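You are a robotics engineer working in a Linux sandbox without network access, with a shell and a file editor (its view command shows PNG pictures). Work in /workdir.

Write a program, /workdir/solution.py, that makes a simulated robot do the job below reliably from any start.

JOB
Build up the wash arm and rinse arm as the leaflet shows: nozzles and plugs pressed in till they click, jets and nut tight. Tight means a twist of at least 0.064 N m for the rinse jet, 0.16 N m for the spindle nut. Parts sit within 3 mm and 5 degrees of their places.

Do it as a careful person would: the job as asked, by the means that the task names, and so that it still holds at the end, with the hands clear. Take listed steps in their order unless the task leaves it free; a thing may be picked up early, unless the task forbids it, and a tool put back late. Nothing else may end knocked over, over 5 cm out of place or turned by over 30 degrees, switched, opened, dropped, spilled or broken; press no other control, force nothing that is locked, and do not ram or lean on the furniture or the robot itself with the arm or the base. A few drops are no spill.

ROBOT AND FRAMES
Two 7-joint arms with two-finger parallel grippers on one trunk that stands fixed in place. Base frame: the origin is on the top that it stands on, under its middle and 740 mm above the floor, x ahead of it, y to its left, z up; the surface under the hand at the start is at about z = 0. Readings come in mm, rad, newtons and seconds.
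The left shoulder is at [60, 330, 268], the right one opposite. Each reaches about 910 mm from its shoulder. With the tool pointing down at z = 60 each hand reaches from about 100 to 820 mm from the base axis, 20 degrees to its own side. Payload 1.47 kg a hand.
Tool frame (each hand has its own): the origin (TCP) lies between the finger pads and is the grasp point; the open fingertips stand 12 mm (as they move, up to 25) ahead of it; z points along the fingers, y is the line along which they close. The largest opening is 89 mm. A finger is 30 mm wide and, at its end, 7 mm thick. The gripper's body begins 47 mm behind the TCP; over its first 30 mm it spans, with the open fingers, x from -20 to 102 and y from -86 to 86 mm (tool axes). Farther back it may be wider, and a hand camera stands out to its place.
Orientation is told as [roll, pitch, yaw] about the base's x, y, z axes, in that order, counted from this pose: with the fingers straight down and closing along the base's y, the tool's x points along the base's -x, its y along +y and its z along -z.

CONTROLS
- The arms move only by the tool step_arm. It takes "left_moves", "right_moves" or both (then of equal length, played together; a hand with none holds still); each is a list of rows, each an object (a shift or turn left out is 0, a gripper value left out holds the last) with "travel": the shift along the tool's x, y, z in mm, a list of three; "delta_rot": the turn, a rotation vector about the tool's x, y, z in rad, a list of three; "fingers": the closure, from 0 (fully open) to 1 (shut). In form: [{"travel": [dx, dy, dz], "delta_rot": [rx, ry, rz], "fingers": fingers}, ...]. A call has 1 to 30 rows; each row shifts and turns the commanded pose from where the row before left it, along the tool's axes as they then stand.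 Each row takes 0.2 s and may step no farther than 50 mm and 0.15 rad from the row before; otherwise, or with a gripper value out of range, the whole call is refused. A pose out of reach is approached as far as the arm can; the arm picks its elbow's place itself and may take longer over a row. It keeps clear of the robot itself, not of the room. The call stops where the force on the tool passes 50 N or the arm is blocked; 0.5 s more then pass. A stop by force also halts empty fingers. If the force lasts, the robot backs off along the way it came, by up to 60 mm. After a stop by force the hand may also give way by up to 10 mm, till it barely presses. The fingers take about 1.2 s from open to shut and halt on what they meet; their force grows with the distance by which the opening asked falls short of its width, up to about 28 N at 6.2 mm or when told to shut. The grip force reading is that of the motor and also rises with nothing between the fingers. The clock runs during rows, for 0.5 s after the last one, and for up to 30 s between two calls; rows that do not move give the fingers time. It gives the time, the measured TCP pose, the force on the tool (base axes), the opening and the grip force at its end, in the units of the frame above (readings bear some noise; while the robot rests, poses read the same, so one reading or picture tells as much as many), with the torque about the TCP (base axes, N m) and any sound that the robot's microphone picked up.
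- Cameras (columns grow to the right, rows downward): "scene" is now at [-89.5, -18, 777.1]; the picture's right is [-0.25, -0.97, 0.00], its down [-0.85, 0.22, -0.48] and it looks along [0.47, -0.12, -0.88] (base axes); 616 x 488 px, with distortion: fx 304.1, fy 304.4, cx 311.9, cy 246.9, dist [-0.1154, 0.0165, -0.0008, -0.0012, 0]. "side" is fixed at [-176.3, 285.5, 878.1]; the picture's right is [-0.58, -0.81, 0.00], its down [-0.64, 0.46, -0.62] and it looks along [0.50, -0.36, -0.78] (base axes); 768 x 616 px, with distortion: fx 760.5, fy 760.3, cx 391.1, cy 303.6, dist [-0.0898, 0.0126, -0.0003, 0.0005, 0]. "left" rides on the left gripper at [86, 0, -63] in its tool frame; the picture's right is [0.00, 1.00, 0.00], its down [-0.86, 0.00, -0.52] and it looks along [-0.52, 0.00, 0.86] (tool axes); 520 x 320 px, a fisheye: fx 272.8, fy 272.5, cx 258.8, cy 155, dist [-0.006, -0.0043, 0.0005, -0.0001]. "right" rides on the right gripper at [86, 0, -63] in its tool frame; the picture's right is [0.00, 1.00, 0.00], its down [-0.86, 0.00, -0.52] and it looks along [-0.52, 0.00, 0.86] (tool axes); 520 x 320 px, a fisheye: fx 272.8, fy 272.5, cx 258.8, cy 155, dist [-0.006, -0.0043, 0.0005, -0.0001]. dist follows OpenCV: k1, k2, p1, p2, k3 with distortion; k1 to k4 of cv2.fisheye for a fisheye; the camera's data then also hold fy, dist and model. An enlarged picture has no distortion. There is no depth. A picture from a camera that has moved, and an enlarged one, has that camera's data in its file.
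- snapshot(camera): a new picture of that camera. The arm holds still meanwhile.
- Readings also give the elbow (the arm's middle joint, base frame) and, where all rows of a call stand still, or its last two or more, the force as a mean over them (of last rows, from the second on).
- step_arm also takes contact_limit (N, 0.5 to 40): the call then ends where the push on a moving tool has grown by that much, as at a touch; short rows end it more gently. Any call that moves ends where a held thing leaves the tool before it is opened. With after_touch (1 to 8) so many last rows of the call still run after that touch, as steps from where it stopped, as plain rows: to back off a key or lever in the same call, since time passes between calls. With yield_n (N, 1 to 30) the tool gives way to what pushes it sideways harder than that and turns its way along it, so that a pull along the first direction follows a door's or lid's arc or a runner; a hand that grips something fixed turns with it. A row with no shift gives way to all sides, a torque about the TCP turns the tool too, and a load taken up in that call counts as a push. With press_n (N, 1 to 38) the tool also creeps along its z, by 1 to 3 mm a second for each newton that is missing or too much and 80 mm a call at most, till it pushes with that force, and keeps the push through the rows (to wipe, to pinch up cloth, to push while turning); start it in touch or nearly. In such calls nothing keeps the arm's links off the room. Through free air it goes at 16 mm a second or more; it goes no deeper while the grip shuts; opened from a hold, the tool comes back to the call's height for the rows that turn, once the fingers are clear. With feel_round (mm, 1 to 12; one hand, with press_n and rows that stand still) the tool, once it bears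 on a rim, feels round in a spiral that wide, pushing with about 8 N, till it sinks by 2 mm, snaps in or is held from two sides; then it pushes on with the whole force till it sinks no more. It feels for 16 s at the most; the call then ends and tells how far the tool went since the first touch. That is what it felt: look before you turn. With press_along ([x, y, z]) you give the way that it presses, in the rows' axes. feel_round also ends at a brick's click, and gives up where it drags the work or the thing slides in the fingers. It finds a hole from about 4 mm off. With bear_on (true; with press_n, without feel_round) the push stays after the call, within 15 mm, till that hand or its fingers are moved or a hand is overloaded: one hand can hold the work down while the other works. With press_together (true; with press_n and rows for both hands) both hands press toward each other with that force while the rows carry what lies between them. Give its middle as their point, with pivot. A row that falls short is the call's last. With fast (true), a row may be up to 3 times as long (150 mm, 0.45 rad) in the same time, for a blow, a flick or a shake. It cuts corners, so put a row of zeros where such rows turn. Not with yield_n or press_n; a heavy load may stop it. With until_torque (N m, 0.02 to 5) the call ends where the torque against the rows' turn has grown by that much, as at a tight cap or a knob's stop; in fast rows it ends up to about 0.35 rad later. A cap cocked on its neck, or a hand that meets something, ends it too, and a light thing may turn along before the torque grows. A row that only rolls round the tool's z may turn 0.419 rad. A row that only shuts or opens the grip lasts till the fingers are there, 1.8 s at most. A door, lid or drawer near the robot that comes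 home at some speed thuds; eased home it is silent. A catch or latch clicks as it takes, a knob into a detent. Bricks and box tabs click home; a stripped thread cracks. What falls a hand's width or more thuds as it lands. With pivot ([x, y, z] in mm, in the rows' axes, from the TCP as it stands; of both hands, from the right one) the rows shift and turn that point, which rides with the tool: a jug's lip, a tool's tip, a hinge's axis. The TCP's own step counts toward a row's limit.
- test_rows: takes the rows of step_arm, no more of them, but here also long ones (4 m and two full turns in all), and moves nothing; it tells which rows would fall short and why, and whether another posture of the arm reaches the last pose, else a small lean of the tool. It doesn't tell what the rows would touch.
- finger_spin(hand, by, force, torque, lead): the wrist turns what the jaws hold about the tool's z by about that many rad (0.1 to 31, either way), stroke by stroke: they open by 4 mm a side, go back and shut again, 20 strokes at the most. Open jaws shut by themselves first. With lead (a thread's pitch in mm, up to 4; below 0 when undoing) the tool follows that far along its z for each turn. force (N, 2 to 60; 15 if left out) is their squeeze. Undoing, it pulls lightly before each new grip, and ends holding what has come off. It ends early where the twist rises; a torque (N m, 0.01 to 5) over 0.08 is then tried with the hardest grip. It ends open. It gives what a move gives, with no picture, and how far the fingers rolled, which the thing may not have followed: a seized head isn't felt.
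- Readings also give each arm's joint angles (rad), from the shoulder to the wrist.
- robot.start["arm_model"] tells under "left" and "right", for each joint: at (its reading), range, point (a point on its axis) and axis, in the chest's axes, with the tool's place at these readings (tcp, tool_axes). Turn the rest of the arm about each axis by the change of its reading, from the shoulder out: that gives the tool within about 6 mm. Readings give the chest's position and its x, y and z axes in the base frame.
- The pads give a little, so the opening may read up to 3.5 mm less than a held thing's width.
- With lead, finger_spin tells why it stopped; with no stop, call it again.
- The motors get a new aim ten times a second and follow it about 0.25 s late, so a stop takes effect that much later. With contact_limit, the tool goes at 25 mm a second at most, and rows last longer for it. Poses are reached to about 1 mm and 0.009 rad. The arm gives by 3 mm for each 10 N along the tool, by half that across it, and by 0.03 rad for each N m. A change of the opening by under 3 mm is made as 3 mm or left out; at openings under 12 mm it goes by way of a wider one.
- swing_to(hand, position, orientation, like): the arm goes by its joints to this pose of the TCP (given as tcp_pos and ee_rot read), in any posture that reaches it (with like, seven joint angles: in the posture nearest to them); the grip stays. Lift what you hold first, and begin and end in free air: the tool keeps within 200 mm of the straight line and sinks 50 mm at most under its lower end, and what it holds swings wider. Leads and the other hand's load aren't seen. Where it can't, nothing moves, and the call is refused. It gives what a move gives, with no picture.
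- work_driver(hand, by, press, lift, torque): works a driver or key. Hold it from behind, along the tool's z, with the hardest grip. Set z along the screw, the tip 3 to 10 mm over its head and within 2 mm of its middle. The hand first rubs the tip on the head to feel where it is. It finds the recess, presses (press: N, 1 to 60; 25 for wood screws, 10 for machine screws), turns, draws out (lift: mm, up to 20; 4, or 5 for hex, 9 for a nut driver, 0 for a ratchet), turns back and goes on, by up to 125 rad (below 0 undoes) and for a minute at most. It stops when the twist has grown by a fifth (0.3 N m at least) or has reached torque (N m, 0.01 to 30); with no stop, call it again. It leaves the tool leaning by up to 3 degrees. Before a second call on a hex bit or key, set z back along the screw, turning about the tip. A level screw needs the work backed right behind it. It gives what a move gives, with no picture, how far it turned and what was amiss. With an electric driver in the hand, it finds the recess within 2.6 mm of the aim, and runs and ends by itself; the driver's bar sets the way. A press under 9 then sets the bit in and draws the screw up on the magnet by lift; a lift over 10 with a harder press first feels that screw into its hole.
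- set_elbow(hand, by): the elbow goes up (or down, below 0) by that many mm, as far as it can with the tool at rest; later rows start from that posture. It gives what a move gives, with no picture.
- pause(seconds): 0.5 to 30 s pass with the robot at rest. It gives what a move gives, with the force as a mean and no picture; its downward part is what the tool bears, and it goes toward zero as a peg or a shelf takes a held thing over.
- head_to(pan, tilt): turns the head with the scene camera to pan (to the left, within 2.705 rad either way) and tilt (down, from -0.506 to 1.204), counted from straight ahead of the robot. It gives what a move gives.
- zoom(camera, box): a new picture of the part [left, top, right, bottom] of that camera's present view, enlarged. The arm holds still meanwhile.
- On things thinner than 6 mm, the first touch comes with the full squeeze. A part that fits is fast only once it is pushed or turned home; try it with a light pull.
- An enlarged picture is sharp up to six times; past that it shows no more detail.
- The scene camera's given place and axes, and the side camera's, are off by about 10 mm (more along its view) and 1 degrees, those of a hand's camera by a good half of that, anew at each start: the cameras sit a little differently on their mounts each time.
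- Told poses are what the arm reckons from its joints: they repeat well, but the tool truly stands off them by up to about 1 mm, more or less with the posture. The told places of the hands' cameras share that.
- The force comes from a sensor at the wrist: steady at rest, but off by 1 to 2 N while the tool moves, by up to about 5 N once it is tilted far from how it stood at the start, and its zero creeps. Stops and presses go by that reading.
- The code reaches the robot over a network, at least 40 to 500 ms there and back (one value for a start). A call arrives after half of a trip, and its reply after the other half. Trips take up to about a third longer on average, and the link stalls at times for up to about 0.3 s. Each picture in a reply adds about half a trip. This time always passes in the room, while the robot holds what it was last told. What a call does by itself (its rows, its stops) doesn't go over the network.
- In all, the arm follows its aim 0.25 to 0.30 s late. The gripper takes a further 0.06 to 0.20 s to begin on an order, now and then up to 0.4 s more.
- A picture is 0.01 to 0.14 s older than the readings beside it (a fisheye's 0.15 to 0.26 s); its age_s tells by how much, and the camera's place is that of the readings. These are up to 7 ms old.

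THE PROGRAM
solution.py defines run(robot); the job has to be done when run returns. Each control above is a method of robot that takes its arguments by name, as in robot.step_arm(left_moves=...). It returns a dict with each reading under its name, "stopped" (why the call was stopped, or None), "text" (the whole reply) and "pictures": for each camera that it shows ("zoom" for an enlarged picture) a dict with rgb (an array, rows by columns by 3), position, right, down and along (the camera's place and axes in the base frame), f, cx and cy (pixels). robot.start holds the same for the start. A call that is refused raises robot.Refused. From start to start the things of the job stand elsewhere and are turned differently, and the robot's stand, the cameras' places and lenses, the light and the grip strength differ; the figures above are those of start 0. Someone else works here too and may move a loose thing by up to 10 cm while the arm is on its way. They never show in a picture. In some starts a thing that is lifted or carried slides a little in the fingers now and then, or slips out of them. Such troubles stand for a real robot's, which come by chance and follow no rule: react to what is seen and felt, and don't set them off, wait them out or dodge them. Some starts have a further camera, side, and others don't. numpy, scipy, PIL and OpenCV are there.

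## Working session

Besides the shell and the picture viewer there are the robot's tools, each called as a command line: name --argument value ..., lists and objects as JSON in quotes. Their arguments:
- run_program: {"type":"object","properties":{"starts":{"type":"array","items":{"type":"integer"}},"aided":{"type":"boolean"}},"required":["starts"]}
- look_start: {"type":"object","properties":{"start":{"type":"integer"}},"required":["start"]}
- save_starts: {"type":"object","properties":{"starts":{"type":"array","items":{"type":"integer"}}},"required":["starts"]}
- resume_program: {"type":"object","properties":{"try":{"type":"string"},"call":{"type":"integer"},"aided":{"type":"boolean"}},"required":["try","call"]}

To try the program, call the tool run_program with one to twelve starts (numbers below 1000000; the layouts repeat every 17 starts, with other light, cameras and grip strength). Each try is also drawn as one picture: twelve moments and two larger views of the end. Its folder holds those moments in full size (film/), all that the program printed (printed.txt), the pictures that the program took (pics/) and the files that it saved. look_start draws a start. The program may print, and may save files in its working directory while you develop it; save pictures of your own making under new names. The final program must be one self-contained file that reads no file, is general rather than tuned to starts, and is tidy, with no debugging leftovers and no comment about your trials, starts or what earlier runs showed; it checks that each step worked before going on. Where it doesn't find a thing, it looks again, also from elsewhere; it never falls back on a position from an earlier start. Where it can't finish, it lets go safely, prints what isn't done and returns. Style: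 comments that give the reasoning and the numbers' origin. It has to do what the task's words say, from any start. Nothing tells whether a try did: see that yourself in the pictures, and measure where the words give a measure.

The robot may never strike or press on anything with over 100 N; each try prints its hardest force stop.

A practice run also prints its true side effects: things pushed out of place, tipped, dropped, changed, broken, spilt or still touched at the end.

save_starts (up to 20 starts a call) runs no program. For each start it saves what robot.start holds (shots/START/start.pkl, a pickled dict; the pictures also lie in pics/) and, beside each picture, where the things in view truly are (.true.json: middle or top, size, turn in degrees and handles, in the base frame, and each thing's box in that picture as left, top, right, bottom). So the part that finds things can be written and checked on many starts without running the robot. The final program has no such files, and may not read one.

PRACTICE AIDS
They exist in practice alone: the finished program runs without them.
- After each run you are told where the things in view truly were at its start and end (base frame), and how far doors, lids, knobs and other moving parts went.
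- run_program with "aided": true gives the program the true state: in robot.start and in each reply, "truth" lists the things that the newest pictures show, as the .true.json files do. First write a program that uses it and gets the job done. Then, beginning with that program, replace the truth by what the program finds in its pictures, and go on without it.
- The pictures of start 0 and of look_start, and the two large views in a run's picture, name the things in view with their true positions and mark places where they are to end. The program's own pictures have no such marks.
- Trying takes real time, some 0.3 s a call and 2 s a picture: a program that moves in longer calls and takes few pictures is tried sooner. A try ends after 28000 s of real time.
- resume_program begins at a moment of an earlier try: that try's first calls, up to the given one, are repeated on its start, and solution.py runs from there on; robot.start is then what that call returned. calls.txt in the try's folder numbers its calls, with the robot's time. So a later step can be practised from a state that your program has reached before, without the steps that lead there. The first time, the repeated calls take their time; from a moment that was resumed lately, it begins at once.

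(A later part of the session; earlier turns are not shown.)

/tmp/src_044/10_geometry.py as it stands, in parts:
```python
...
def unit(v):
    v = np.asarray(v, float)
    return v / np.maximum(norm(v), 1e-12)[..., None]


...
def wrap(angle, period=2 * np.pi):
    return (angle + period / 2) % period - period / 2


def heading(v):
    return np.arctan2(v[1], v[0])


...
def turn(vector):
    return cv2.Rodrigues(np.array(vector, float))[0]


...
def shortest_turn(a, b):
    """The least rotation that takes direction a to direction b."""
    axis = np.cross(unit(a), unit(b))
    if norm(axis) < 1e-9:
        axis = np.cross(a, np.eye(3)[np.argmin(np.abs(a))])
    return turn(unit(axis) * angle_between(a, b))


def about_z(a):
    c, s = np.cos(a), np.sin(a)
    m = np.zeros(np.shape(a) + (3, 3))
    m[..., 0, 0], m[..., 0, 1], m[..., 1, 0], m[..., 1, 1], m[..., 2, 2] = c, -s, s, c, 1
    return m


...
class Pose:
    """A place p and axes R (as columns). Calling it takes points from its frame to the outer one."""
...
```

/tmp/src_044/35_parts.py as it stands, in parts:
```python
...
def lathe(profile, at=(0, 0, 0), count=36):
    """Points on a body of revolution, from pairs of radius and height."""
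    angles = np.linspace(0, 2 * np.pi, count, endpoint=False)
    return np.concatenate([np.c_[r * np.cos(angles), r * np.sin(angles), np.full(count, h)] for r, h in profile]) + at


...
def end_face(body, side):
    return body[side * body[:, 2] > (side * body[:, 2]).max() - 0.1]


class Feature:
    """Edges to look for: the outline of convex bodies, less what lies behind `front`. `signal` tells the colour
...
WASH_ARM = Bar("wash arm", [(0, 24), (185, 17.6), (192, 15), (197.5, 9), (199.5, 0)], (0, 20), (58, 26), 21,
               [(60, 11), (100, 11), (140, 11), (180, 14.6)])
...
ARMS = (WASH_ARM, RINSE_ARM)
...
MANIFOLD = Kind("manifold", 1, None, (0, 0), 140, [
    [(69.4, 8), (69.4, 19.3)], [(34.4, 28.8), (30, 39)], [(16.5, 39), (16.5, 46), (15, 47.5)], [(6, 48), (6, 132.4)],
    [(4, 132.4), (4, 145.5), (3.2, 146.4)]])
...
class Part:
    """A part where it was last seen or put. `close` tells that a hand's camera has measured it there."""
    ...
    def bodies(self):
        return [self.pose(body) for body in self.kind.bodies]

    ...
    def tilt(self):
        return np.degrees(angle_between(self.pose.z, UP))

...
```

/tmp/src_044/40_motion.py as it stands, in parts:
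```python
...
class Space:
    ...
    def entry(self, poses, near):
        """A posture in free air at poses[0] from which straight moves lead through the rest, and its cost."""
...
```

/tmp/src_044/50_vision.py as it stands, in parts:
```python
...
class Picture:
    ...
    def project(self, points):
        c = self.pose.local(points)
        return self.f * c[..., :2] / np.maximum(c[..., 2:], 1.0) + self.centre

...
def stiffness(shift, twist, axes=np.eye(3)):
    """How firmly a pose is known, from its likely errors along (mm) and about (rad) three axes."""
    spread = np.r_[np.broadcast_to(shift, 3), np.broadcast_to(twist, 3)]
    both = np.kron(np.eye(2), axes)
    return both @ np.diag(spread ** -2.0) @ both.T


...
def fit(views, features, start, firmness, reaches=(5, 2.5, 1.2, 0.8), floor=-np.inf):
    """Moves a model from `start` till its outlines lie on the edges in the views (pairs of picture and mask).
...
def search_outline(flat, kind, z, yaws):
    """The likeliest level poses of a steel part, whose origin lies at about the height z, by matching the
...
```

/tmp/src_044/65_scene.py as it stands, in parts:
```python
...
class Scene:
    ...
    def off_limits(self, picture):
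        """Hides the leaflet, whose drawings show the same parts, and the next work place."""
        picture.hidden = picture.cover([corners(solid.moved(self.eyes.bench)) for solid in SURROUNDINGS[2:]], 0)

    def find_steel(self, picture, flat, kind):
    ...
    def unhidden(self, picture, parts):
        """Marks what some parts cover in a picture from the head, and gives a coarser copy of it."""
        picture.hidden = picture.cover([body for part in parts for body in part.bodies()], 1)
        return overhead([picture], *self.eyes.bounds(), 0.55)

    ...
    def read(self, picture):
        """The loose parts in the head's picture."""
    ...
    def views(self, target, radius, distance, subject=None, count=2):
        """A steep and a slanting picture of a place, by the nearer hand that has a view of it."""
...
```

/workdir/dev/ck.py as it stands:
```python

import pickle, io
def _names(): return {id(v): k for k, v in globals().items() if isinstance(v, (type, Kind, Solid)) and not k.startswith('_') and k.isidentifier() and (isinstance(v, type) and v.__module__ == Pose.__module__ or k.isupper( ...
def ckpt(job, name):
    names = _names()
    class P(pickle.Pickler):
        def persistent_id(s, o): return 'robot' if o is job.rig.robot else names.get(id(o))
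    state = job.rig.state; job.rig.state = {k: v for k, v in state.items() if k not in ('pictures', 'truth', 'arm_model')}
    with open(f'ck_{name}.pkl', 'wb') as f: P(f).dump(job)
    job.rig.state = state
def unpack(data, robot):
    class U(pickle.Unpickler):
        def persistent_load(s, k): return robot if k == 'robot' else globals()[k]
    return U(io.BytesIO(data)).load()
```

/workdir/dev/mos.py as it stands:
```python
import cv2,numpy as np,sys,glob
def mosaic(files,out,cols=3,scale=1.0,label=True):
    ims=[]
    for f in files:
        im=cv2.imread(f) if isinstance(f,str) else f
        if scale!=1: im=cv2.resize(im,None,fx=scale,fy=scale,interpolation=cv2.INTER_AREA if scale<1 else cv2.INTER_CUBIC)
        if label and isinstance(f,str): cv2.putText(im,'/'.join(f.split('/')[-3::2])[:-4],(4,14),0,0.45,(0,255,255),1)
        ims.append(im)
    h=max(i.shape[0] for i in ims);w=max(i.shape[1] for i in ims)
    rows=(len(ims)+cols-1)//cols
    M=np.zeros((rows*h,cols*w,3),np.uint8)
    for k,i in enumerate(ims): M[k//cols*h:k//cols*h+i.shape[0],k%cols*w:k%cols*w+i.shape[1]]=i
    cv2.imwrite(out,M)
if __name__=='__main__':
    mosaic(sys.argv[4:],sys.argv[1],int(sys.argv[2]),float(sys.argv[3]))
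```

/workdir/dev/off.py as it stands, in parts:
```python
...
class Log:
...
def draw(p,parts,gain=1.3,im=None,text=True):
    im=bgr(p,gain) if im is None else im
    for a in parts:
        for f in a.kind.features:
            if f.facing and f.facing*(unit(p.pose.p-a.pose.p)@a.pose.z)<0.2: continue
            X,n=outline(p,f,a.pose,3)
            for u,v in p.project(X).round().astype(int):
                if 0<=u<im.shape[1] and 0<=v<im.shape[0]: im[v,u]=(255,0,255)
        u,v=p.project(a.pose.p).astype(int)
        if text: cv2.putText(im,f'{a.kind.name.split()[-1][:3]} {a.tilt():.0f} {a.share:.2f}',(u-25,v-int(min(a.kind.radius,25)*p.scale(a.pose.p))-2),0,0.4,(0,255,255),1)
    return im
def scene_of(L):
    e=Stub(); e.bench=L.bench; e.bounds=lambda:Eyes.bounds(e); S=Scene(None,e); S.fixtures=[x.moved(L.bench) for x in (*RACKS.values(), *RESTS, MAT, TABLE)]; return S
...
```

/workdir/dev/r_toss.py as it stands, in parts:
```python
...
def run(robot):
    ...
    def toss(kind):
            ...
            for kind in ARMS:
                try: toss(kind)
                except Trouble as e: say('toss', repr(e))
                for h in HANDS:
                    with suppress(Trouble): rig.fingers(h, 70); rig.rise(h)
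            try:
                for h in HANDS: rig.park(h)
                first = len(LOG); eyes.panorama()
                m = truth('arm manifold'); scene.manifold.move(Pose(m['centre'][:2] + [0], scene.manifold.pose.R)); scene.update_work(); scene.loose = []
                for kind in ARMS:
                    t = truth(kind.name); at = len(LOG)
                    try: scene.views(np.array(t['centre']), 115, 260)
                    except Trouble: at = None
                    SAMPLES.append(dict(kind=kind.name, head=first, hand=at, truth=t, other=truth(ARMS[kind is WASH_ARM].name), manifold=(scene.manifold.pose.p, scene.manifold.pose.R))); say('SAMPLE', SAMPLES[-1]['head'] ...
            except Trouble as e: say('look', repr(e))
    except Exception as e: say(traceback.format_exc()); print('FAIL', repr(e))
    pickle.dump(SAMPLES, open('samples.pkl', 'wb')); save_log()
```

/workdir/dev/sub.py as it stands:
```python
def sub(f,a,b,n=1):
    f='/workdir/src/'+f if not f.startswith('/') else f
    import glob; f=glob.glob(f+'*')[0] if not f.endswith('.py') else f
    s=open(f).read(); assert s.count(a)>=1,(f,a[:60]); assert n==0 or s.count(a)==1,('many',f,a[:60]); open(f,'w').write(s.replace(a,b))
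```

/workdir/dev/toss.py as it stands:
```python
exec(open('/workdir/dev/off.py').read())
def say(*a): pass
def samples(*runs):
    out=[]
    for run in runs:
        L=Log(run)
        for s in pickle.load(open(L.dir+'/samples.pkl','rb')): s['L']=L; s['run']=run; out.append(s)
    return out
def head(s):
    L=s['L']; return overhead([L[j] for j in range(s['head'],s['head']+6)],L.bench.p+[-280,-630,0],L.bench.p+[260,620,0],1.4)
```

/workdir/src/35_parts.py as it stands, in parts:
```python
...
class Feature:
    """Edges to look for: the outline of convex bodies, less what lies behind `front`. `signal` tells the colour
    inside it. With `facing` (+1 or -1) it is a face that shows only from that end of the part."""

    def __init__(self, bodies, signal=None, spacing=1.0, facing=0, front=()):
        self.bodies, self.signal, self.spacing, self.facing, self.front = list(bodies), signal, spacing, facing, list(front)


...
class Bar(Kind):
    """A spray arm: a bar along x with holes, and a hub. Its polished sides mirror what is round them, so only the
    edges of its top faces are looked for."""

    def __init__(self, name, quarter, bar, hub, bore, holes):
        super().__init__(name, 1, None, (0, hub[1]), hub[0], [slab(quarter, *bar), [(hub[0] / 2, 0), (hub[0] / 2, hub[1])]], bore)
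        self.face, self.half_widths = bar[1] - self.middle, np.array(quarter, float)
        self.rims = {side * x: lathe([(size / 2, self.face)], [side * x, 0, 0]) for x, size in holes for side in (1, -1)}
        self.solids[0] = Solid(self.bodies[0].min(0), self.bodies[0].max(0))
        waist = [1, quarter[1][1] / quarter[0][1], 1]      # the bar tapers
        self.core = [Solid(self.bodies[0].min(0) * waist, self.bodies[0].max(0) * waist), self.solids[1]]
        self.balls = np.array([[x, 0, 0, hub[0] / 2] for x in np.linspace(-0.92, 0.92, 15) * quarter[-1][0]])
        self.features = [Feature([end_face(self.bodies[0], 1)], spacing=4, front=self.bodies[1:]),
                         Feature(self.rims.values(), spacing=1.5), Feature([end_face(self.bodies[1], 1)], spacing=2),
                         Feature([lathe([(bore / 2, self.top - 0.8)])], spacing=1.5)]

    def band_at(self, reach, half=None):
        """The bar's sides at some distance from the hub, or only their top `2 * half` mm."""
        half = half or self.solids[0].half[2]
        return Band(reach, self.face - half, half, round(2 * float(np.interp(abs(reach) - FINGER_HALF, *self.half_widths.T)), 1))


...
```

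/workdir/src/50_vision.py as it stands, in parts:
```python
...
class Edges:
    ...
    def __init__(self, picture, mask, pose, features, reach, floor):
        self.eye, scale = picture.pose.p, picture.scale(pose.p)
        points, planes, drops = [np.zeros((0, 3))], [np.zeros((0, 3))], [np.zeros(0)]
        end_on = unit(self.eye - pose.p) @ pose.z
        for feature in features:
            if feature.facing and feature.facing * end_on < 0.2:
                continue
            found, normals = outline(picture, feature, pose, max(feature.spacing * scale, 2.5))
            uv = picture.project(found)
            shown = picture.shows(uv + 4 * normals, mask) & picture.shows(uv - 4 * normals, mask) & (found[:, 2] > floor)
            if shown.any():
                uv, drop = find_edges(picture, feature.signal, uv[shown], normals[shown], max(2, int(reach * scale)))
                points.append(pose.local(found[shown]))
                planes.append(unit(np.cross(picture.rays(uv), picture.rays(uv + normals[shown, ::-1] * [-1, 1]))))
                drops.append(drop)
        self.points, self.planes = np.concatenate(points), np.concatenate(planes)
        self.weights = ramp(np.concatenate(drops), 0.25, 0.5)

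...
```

View /tmp/v.png

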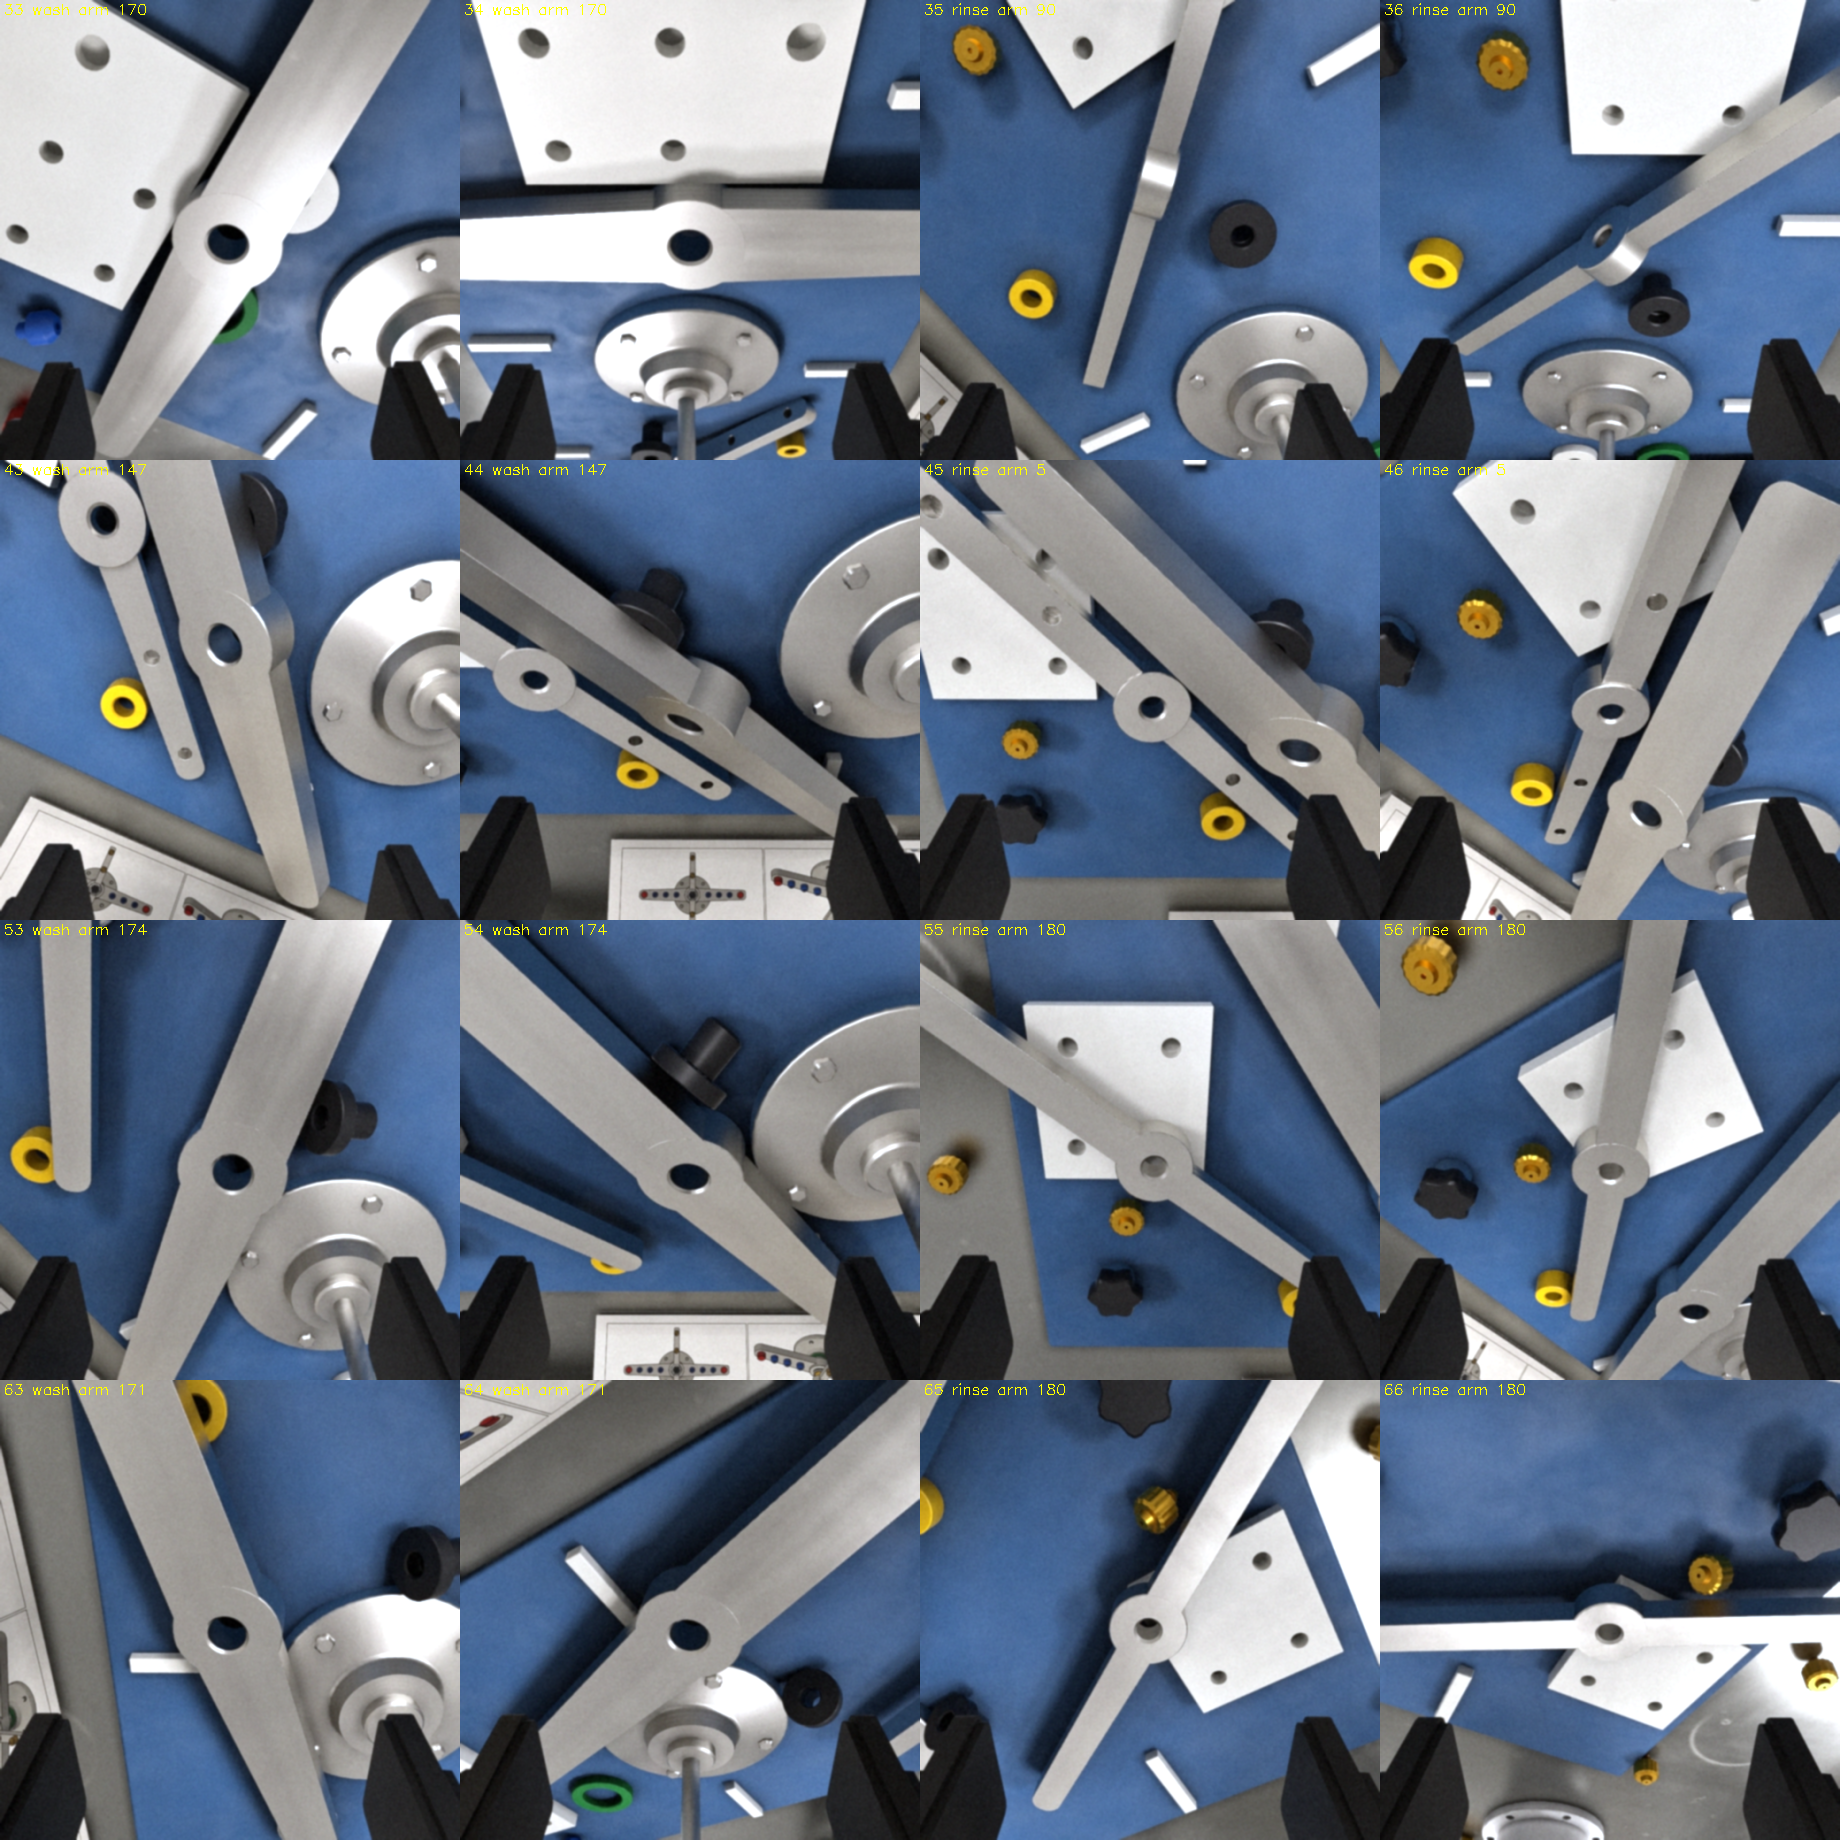

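```bash
cd /workdir && cat > /tmp/e.py <<'E'
exec(open('/workdir/dev/sub.py').read())
sub('35','''    inside it. With `facing` (+1 or -1) it is a face that shows only from that end of the part."""

    def __init__(self, bodies, signal=None, spacing=1.0, facing=0, front=()):''','''    inside it. With `facing` it shows only from one end of the part (+1 or -1), or only from the side (0)."""

    def __init__(self, bodies, signal=None, spacing=1.0, facing=None, front=()):''')
sub('35','''    """A spray arm: a bar along x with holes, and a hub. Its polished sides mirror what is round them, so only the
    edges of its top faces are looked for."""
''','''    """A spray arm: a bar along x with blind holes, and a hub. Its polished sides mirror what is round them, so its
    `features` are only the edges of its top faces. `edges` are all that it has, for when it may lie in any way."""
''')
sub('35','''        self.features = [Feature([end_face(self.bodies[0], 1)], spacing=4, front=self.bodies[1:]),
                         Feature(self.rims.values(), spacing=1.5), Feature([end_face(self.bodies[1], 1)], spacing=2),
                         Feature([lathe([(bore / 2, self.top - 0.8)])], spacing=1.5)]
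''','''        self.edges = [Feature(self.bodies, spacing=4, facing=0)]
        for side in (-1, 1):
            face, disc = (end_face(body, side) for body in self.bodies)
            self.features = [Feature([face], None, 4, side, self.bodies[1:]),
                             *[Feature(self.rims.values(), None, 1.5, side)] * (side > 0),
                             Feature([disc], None, 2, side, [face] * bool(face[0, 2] == disc[0, 2])),
                             Feature([lathe([(bore / 2, side * (self.top - 0.8))])], None, 1.5, side)]
            self.edges += self.features + [Feature(self.bodies, None, 4, side, [face, disc])]
''')
sub('35',"self.rims = {side * x: lathe([(size / 2, self.face)], [side * x, 0, 0]) for x, size in holes for side in (1, -1)}","rims = [lathe([(size / 2, self.face)], [side * x, 0, 0]) for x, size in holes for side in (1, -1)]")
sub('35',"Feature(self.rims.values(), None","Feature(rims, None")
sub('50','''        end_on = unit(self.eye - pose.p) @ pose.z
        for feature in features:
            if feature.facing and feature.facing * end_on < 0.2:
''','''        end_on = unit(self.eye - pose.p) @ pose.z
        for feature in features:
            if feature.facing not in (None, np.sign(end_on) * (abs(end_on) > 0.2)):
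''')
E
python3 /tmp/e.py; grep -n "rims" src/*.py dev/*.py | head; sed -i 's/if f.facing and f.facing\*(unit(p.pose.p-a.pose.p)@a.pose.z)<0.2: continue/e=unit(p.pose.p-a.pose.p)@a.pose.z\n            if f.facing not in (None,np.sign(e)*(abs(e)>0.2)): continue/; s/for f in a.kind.features:/for f in getattr(a.kind,"edges",a.kind.features):/' dev/off.py
cat > /tmp/arm.py <<'E'
def fit_any_way(views, kind, starts, rounds=3):
    rng, eye = np.random.default_rng(0), views[0][0].pose.p
    def tried(pose):
        pose, share, edges = fit(views, kind.edges, pose, stiffness([10, 10, 10], [0.3, 0.1, 0.1], pose.R), (6, 4, 2.5, 1.5))
        low = pose(kind.points)[:, 2].min()
        return (share - 0.35) * sum(len(e.points) for e in edges) - 2 * max(-low, low - 30, 0), pose, share
    def varied(pose):
        ends = pose([[-kind.radius, 0, 0], [kind.radius, 0, 0]])
        ends += rng.normal(0, 12, (2, 1)) * unit(eye - ends)
        axes = shortest_turn(pose.x, ends[1] - ends[0]) @ pose.R
        roll = rng.normal(0, 0.3) + rng.choice([0, 0, np.pi])
        return Pose(ends.mean(0) + axes @ rng.normal(0, [6, 3, 3]), axes @ turn([roll, 0, 0]))
    found = [tried(start * Pose([0, 0, 0], turn([k * np.pi / 4, 0, 0]))) for start in starts for k in range(8)]
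    for keep in (8, 4, 2)[:rounds]:
        found.sort(key=lambda entry: -entry[0])
        found += [tried(varied(pose)) for _, pose, _ in found[:keep] for _ in range(32 // keep)]
    return max(found, key=lambda entry: entry[0])
E
cat > dev/arms.py <<'E'
exec(open('/workdir/dev/toss.py').read())
def cases():
    S=samples('044_start3','044_start9'); S=S[:8]+S[14:]
    for s in S[6:8]: s['truth']=None; s['hand']=None
    for run,c in (('043_start1',263),('043_start4',250),('043_start8',242),('043_start12',271)):
        L=Log(run); i=[e['call'] for e in L.L].index(c); T={t['name']:t for e in L.L[i:i+6] for t in e['truth']}
        for k in ARMS: S.append(dict(L=L,run=run,head=i,hand=None,kind=k.name,truth=T[k.name],manifold=(T['arm manifold']['centre'][:2]+[0],about_z(np.radians(T['arm manifold']['yaw'])))))
    return S
KIND={k.name:k for k in ARMS}
def err(p,t): return 'no truth' if not t else f"d{p.pose.p-t['centre']} yaw {np.degrees(wrap(heading(p.pose.x)-np.radians(t['yaw']),np.pi)):.1f} tilt {p.tilt():.0f}/{t['tilt']}"
def crop(im,pic,part,size=300):
    u,v=pic.project(part.pose.p).astype(int); im=cv2.copyMakeBorder(im,size,size,size,size,0); return cv2.resize(im[max(v,0):max(v,0)+2*size,max(u,0):max(u,0)+2*size],(380,380),interpolation=cv2.INTER_AREA)
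def sheet(ims,n=5):
    ims=ims+[ims[0]*0]*(-len(ims)%n); cv2.imwrite('/tmp/v.png',np.vstack([np.hstack(ims[k:k+n]) for k in range(0,len(ims),n)]))
E
cat > /tmp/a.py <<'E'
exec(open('/workdir/dev/arms.py').read()); exec(open('/tmp/arm.py').read())
ims=[]; steel=[]
for s in cases():
    kind=KIND[s['kind']]; S=scene_of(s['L']); pic=head(s); S.off_limits(pic); S.manifold=Part(MANIFOLD,Pose(*s['manifold']))
    if kind is WASH_ARM: steel=[]
    t0=time.time(); flat=S.unhidden(pic,[S.manifold]+steel); old=S.find_steel(pic,flat,kind); t1=time.time()
    starts=search_outline(flat,kind,kind.middle+12,np.radians(np.arange(0,180,2)))
    ev,pose,share=fit_any_way([(pic,pic.hidden)],kind,starts); new=Part(kind,pose,share); steel=[new]
    print(s['run'],s['head'],kind.name[:5],f'old {old.share:.2f}',err(old,s['truth']),f'| new {ev:.0f} {share:.2f}',err(new,s['truth']),f'{t1-t0:.1f} {time.time()-t1:.1f}s',flush=True)
    ims.append(crop(draw(pic,[new],1.2),pic,new))
sheet(ims)
E
OMP_NUM_THREADS=1 python3 /tmp/a.py
```

```text
src/35_parts.py:111:        rims = [lathe([(size / 2, self.face)], [side * x, 0, 0]) for x, size in holes for side in (1, -1)]
src/35_parts.py:120:                             *[Feature(rims, None, 1.5, side)] * (side > 0),Traceback (most recent call last):
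  File "/tmp/a.py", line 3, in <module>
    for s in cases():
             ~~~~~^^
  File "<string>", line 6, in cases
ValueError: 263 is not in list
```

```bash
cd /workdir && sed -i "s/i=\[e\['call'\] for e in L.L\].index(c);/i=next(j for j,e in enumerate(L.L) if e['call']>c-12 and e['name']=='scene' and j>40);/" dev/arms.py && OMP_NUM_THREADS=1 python3 /tmp/a.py
```

```text
044_start3 27 wash  old 0.41 d[41.49 -0.17 -9.37] yaw -0.4 tilt 20/28 | new 50 0.54 d[-8.48  0.49 11.95] yaw -0.5 tilt 135/28 1.1 1.8s
044_start3 27 rinse old 0.81 d[  5.7    2.75 -11.9 ] yaw 1.6 tilt 8/10 | new 130 0.74 d[-2.9  -1.65  2.27] yaw 0.1 tilt 10/10 0.5 1.6s
044_start3 37 wash  old 0.89 d[-2.62  0.06  3.29] yaw -0.2 tilt 1/0 | new 246 0.83 d[-3.02  0.23  3.78] yaw -0.1 tilt 1/0 0.5 1.9s
044_start3 37 rinse old 0.91 d[ 0.81  0.22 -4.41] yaw -0.3 tilt 2/0 | new 163 0.83 d[  4.62   3.34 -13.07] yaw 0.0 tilt 3/0 0.4 1.6s
044_start3 47 wash  old 0.39 d[  6.46  -7.84 -12.52] yaw 1.3 tilt 14/164 | new 190 0.94 d[-1.75 -0.46  0.01] yaw 0.6 tilt 164/164 1.1 1.9s
044_start3 47 rinse old 0.82 d[ 0.85  0.66 -3.66] yaw -0.3 tilt 2/3 | new 159 0.78 d[-1.75 -0.28  0.36] yaw 0.4 tilt 2/3 0.5 1.7s
044_start3 57 wash  old 0.80 no truth | new 187 0.80 no truth 0.5 2.0s
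044_start3 57 rinse old 0.54 no truth | new 82 0.91 no truth 0.9 1.2s
044_start9 27 wash  old 0.41 d[  6.56   4.71 -11.7 ] yaw 0.1 tilt 5/170 | new 140 0.78 d[-1.31 -0.2   0.4 ] yaw 0.3 tilt 171/170 1.1 1.9s
044_start9 27 rinse old 0.55 d[-5.76  5.86 -8.76] yaw 2.6 tilt 15/90 | new 92 0.67 d[-11.59   4.51  20.27] yaw -2.5 tilt 159/90 1.0 1.5s
044_start9 37 wash  old 0.31 d[-1.05 -0.39 -0.77] yaw 1.1 tilt 3/147 | new 161 0.86 d[-5.59  1.84  8.35] yaw -1.0 tilt 147/147 1.1 1.9s
044_start9 37 rinse old 0.90 d[ 3.51 -2.27 -5.51] yaw 1.5 tilt 2/5 | new 158 0.87 d[ 3.61 -2.36 -5.64] yaw 1.4 tilt 3/5 0.4 1.6s
044_start9 47 wash  old 0.38 d[ 2.3  -4.37 -1.61] yaw 0.7 tilt 5/174 | new 183 0.92 d[-1.1  -0.72  0.34] yaw 0.4 tilt 174/174 1.1 2.0s
044_start9 47 rinse old 0.48 d[-3.39  0.44  6.1 ] yaw 0.3 tilt 2/180 | new 85 0.63 d[-9.1   6.71 17.12] yaw -3.6 tilt 175/180 0.9 1.7s
044_start9 57 wash  old 0.31 d[ 9.95 -7.02 -1.34] yaw 0.3 tilt 7/171 | new 156 0.86 d[-0.06 -0.18  1.25] yaw -1.6 tilt 172/171 1.1 2.0s
044_start9 57 rinse old 0.55 d[  7.77  -3.2  -11.48] yaw -0.9 tilt 4/180 | new 98 0.66 d[ 3.49 -1.23 -5.56] yaw -0.8 tilt 177/180 0.9 1.7s
044_start9 67 wash  old 0.41 d[ 6.8  -0.91 -6.04] yaw -0.9 tilt 8/180 | new 149 0.77 d[-1.34  0.32  2.04] yaw -0.4 tilt 178/180 1.0 1.8s
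044_start9 67 rinse old 0.49 d[  9.47  -4.06 -12.05] yaw -1.4 tilt 9/169 | new 71 0.65 d[-16.72   8.93  25.74] yaw 0.3 tilt 167/169 0.8 1.4s
044_start9 77 wash  old 0.90 d[-0.95  0.26  1.6 ] yaw -0.0 tilt 9/10 | new 238 0.87 d[-0.46  0.45  1.26] yaw -0.1 tilt 12/10 0.5 1.9s
044_start9 77 rinse old 0.52 d[-0.16 -1.52 -0.23] yaw 1.3 tilt 5/177 | new 111 0.72 d[-7.94  4.31 13.26] yaw 1.2 tilt 173/177 0.8 1.6s
044_start9 87 wash  old 0.90 d[-1.19 -0.35 -0.61] yaw -0.1 tilt 2/1 | new 307 0.88 d[-0.74 -0.24 -1.2 ] yaw -0.0 tilt 2/1 0.5 2.1s
044_start9 87 rinse old 0.42 d[-4.36  8.35 -6.74] yaw 0.1 tilt 16/147 | new 63 0.76 d[-1.56  8.41  9.61] yaw -1.2 tilt 114/147 0.9 1.3s
043_start1 50 wash  old 0.44 d[-5.1  -0.28  7.41] yaw -0.9 tilt 17/157 | new 169 0.92 d[-1.42  0.95 -0.09] yaw -0.9 tilt 158/157 1.1 1.9s
043_start1 50 rinse old 0.87 d[-1.46  0.6   0.73] yaw -0.6 tilt 1/10 | new 178 0.88 d[ 0.62  0.39 -0.85] yaw -0.2 tilt 16/10 0.4 1.7s
043_start4 49 wash  old 0.64 d[  5.44  -4.56 -20.26] yaw -2.7 tilt 17/41 | new 190 0.84 d[-2.14 -0.71  2.32] yaw -0.3 tilt 42/41 0.6 1.9s
043_start4 49 rinse old 0.90 d[-0.39 -1.05 -2.58] yaw 0.0 tilt 1/0 | new 184 0.84 d[-0.3  -1.11 -2.84] yaw -0.0 tilt 1/0 0.5 1.6s
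043_start8 50 wash  old 0.28 d[-295.52  -37.41    6.38] yaw -5.1 tilt 3/180 | new 51 0.61 d[-294.45  -41.79   19.69] yaw -7.0 tilt 104/180 1.1 1.7s
043_start8 50 rinse old 0.36 d[258.85  11.94  -4.18] yaw 4.1 tilt 16/3 | new 57 0.56 d[261.35 108.34  -1.88] yaw 0.5 tilt 62/3 0.8 1.2s
043_start12 55 wash  old 0.51 d[-2.98  0.55  3.28] yaw -0.4 tilt 5/180 | new 169 0.92 d[-0.66  1.58 -1.51] yaw -0.1 tilt 176/180 1.1 1.8s
043_start12 55 rinse old 0.89 d[-1.83  0.49 -1.76] yaw -0.6 tilt 1/0 | new 189 0.86 d[-1.84  0.49 -1.83] yaw -0.7 tilt 1/0 0.4 1.5s
```

View /tmp/v.png

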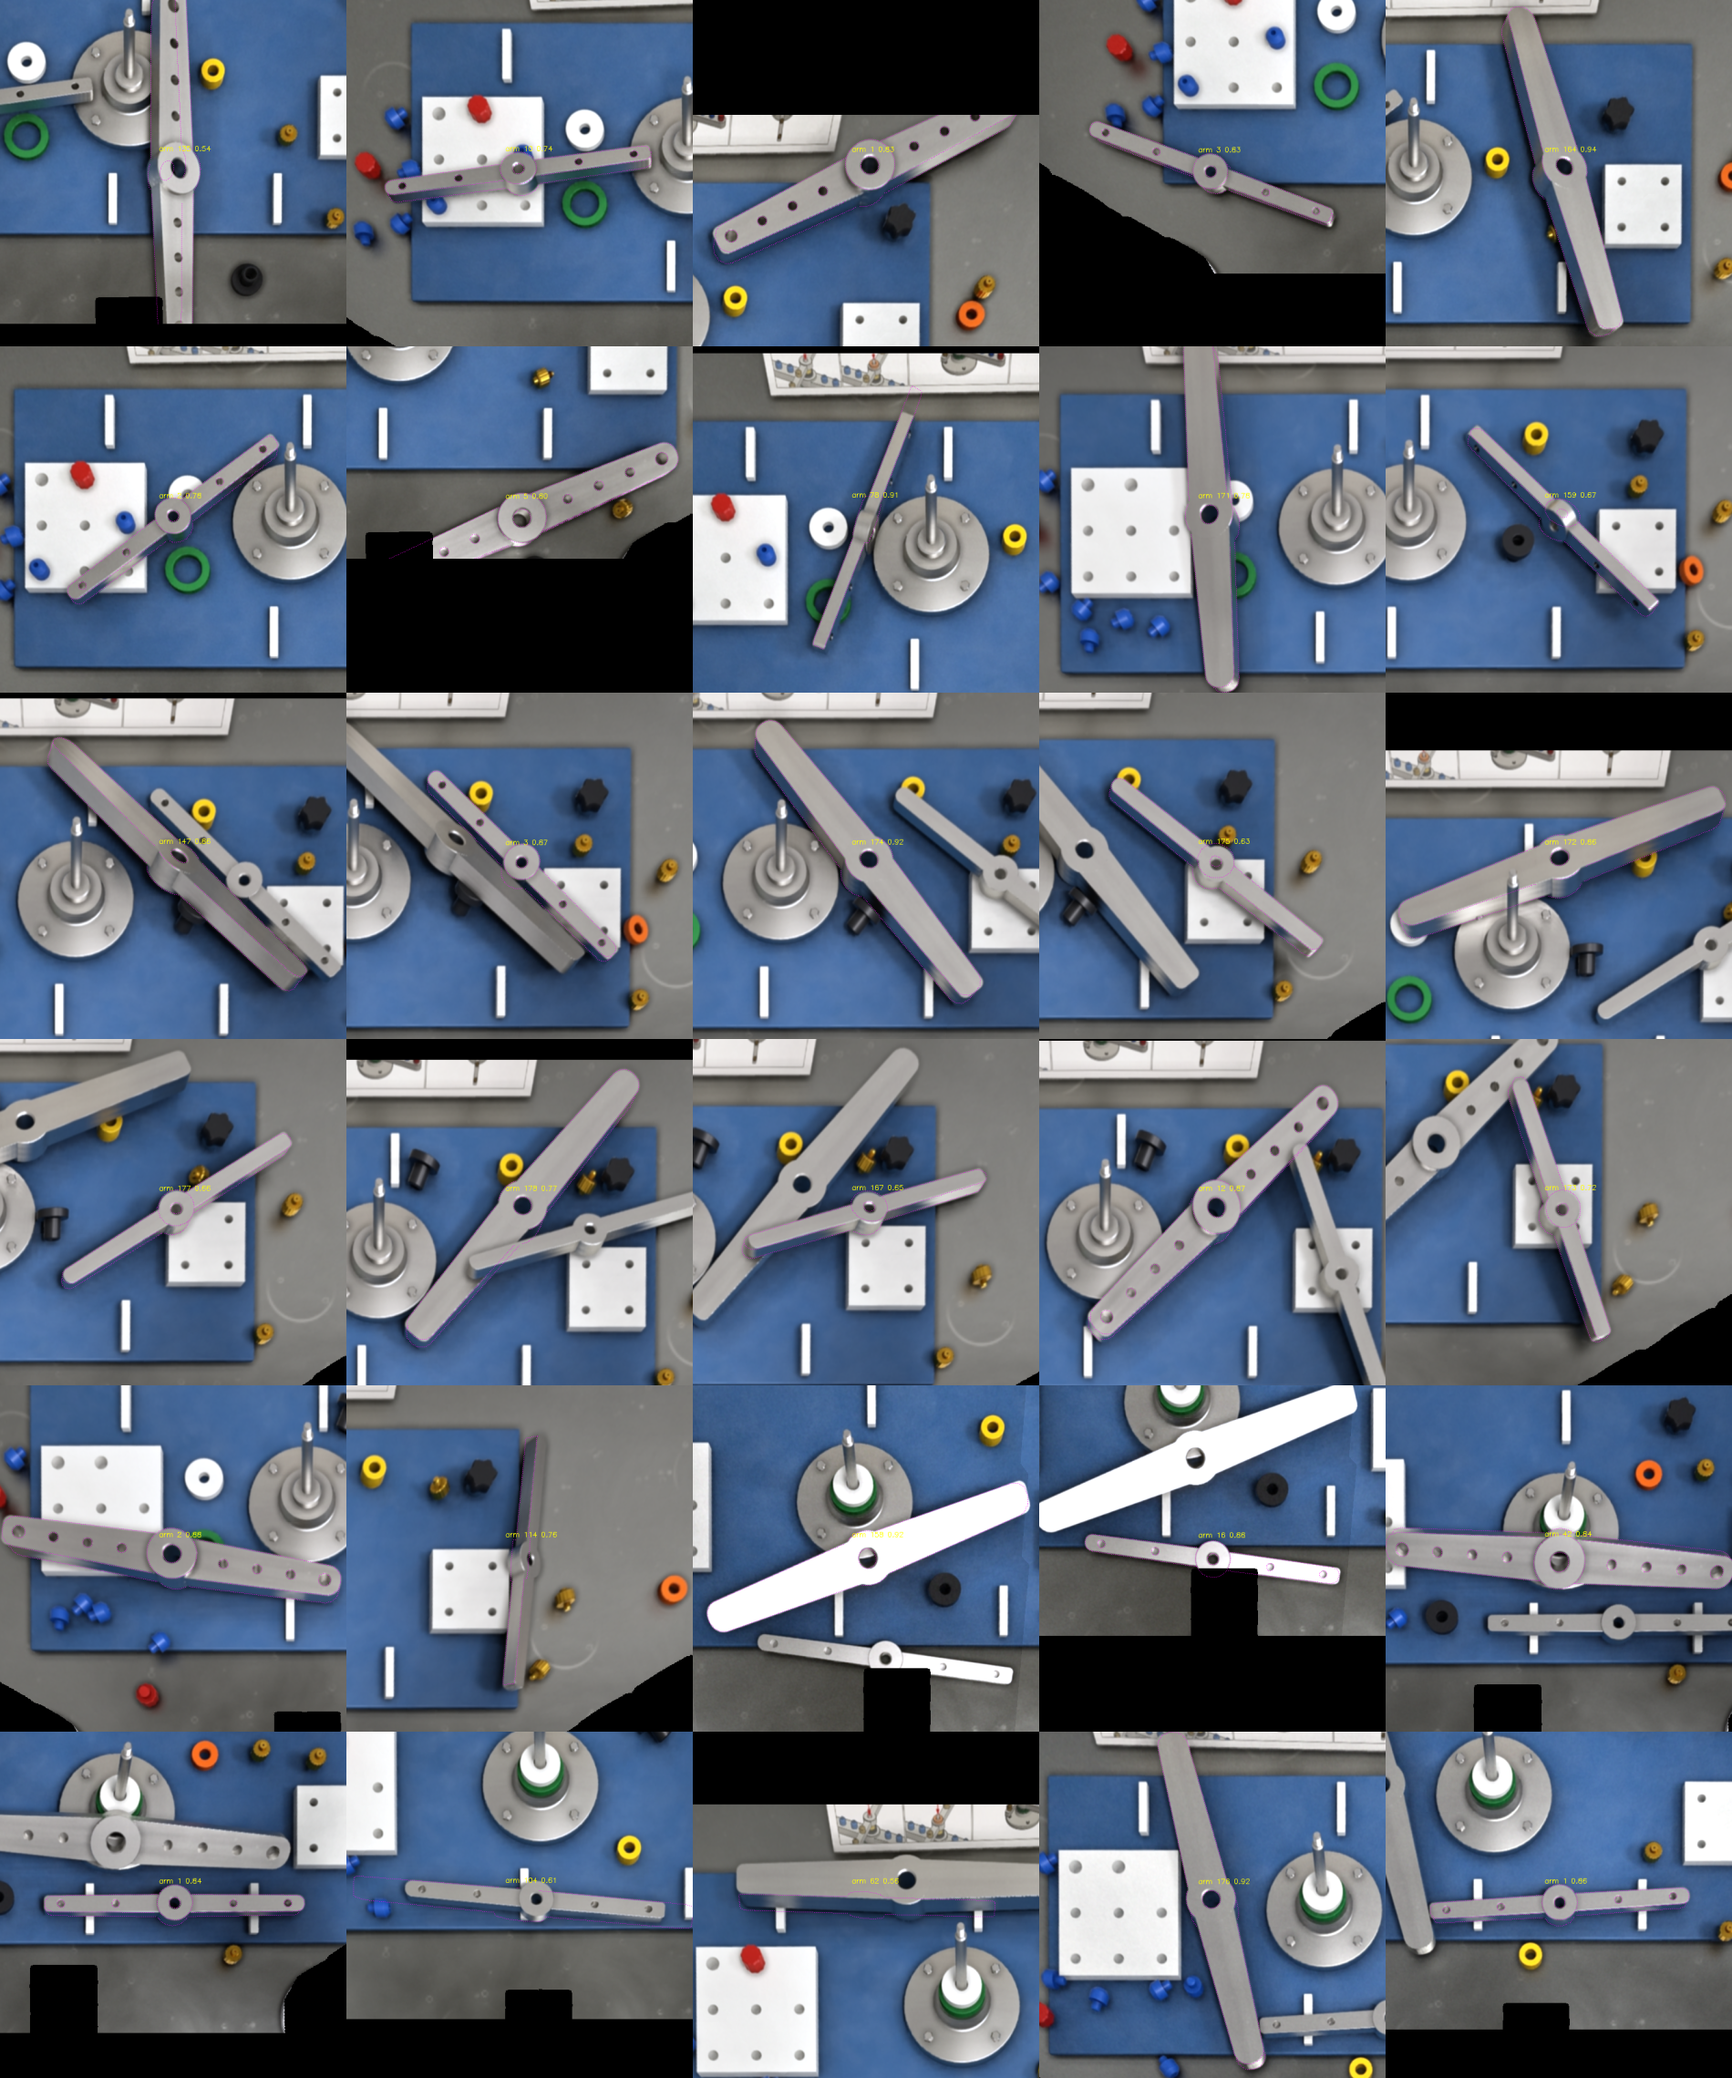

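```bash
cd /workdir && diff -r /tmp/src_044 src; cat /tmp/arm.py
```

```text
diff -r /tmp/src_044/35_parts.py src/35_parts.py
68c68
<     inside it. With `facing` (+1 or -1) it is a face that shows only from that end of the part."""
---
>     inside it. With `facing` it shows only from one end of the part (+1 or -1), or only from the side (0)."""
70c70
<     def __init__(self, bodies, signal=None, spacing=1.0, facing=0, front=()):
---
>     def __init__(self, bodies, signal=None, spacing=1.0, facing=None, front=()):
105,106c105,106
<     """A spray arm: a bar along x with holes, and a hub. Its polished sides mirror what is round them, so only the
<     edges of its top faces are looked for."""
---
>     """A spray arm: a bar along x with blind holes, and a hub. Its polished sides mirror what is round them, so its
>     `features` are only the edges of its top faces. `edges` are all that it has, for when it may lie in any way."""
111c111
<         self.rims = {side * x: lathe([(size / 2, self.face)], [side * x, 0, 0]) for x, size in holes for side in (1, -1)}
---
>         rims = [lathe([(size / 2, self.face)], [side * x, 0, 0]) for x, size in holes for side in (1, -1)]
116,118c116,123
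<         self.features = [Feature([end_face(self.bodies[0], 1)], spacing=4, front=self.bodies[1:]),
<                          Feature(self.rims.values(), spacing=1.5), Feature([end_face(self.bodies[1], 1)], spacing=2),
<                          Feature([lathe([(bore / 2, self.top - 0.8)])], spacing=1.5)]
---
>         self.edges = [Feature(self.bodies, spacing=4, facing=0)]
>         for side in (-1, 1):
>             face, disc = (end_face(body, side) for body in self.bodies)
>             self.features = [Feature([face], None, 4, side, self.bodies[1:]),
>                              *[Feature(rims, None, 1.5, side)] * (side > 0),
>                              Feature([disc], None, 2, side, [face] * bool(face[0, 2] == disc[0, 2])),
>                              Feature([lathe([(bore / 2, side * (self.top - 0.8))])], None, 1.5, side)]
>             self.edges += self.features + [Feature(self.bodies, None, 4, side, [face, disc])]
diff -r /tmp/src_044/50_vision.py src/50_vision.py
159c159
<             if feature.facing and feature.facing * end_on < 0.2:
---
>             if feature.facing not in (None, np.sign(end_on) * (abs(end_on) > 0.2)):
def fit_any_way(views, kind, starts, rounds=3):
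    rng, eye = np.random.default_rng(0), views[0][0].pose.p
    def tried(pose):
        pose, share, edges = fit(views, kind.edges, pose, stiffness([10, 10, 10], [0.3, 0.1, 0.1], pose.R), (6, 4, 2.5, 1.5))
        low = pose(kind.points)[:, 2].min()
        return (share - 0.35) * sum(len(e.points) for e in edges) - 2 * max(-low, low - 30, 0), pose, share
    def varied(pose):
        ends = pose([[-kind.radius, 0, 0], [kind.radius, 0, 0]])
        ends += rng.normal(0, 12, (2, 1)) * unit(eye - ends)
        axes = shortest_turn(pose.x, ends[1] - ends[0]) @ pose.R
        roll = rng.normal(0, 0.3) + rng.choice([0, 0, np.pi])
        return Pose(ends.mean(0) + axes @ rng.normal(0, [6, 3, 3]), axes @ turn([roll, 0, 0]))
    found = [tried(start * Pose([0, 0, 0], turn([k * np.pi / 4, 0, 0]))) for start in starts for k in range(8)]
    for keep in (8, 4, 2)[:rounds]:
        found.sort(key=lambda entry: -entry[0])
        found += [tried(varied(pose)) for _, pose, _ in found[:keep] for _ in range(32 // keep)]
    return max(found, key=lambda entry: entry[0])
```

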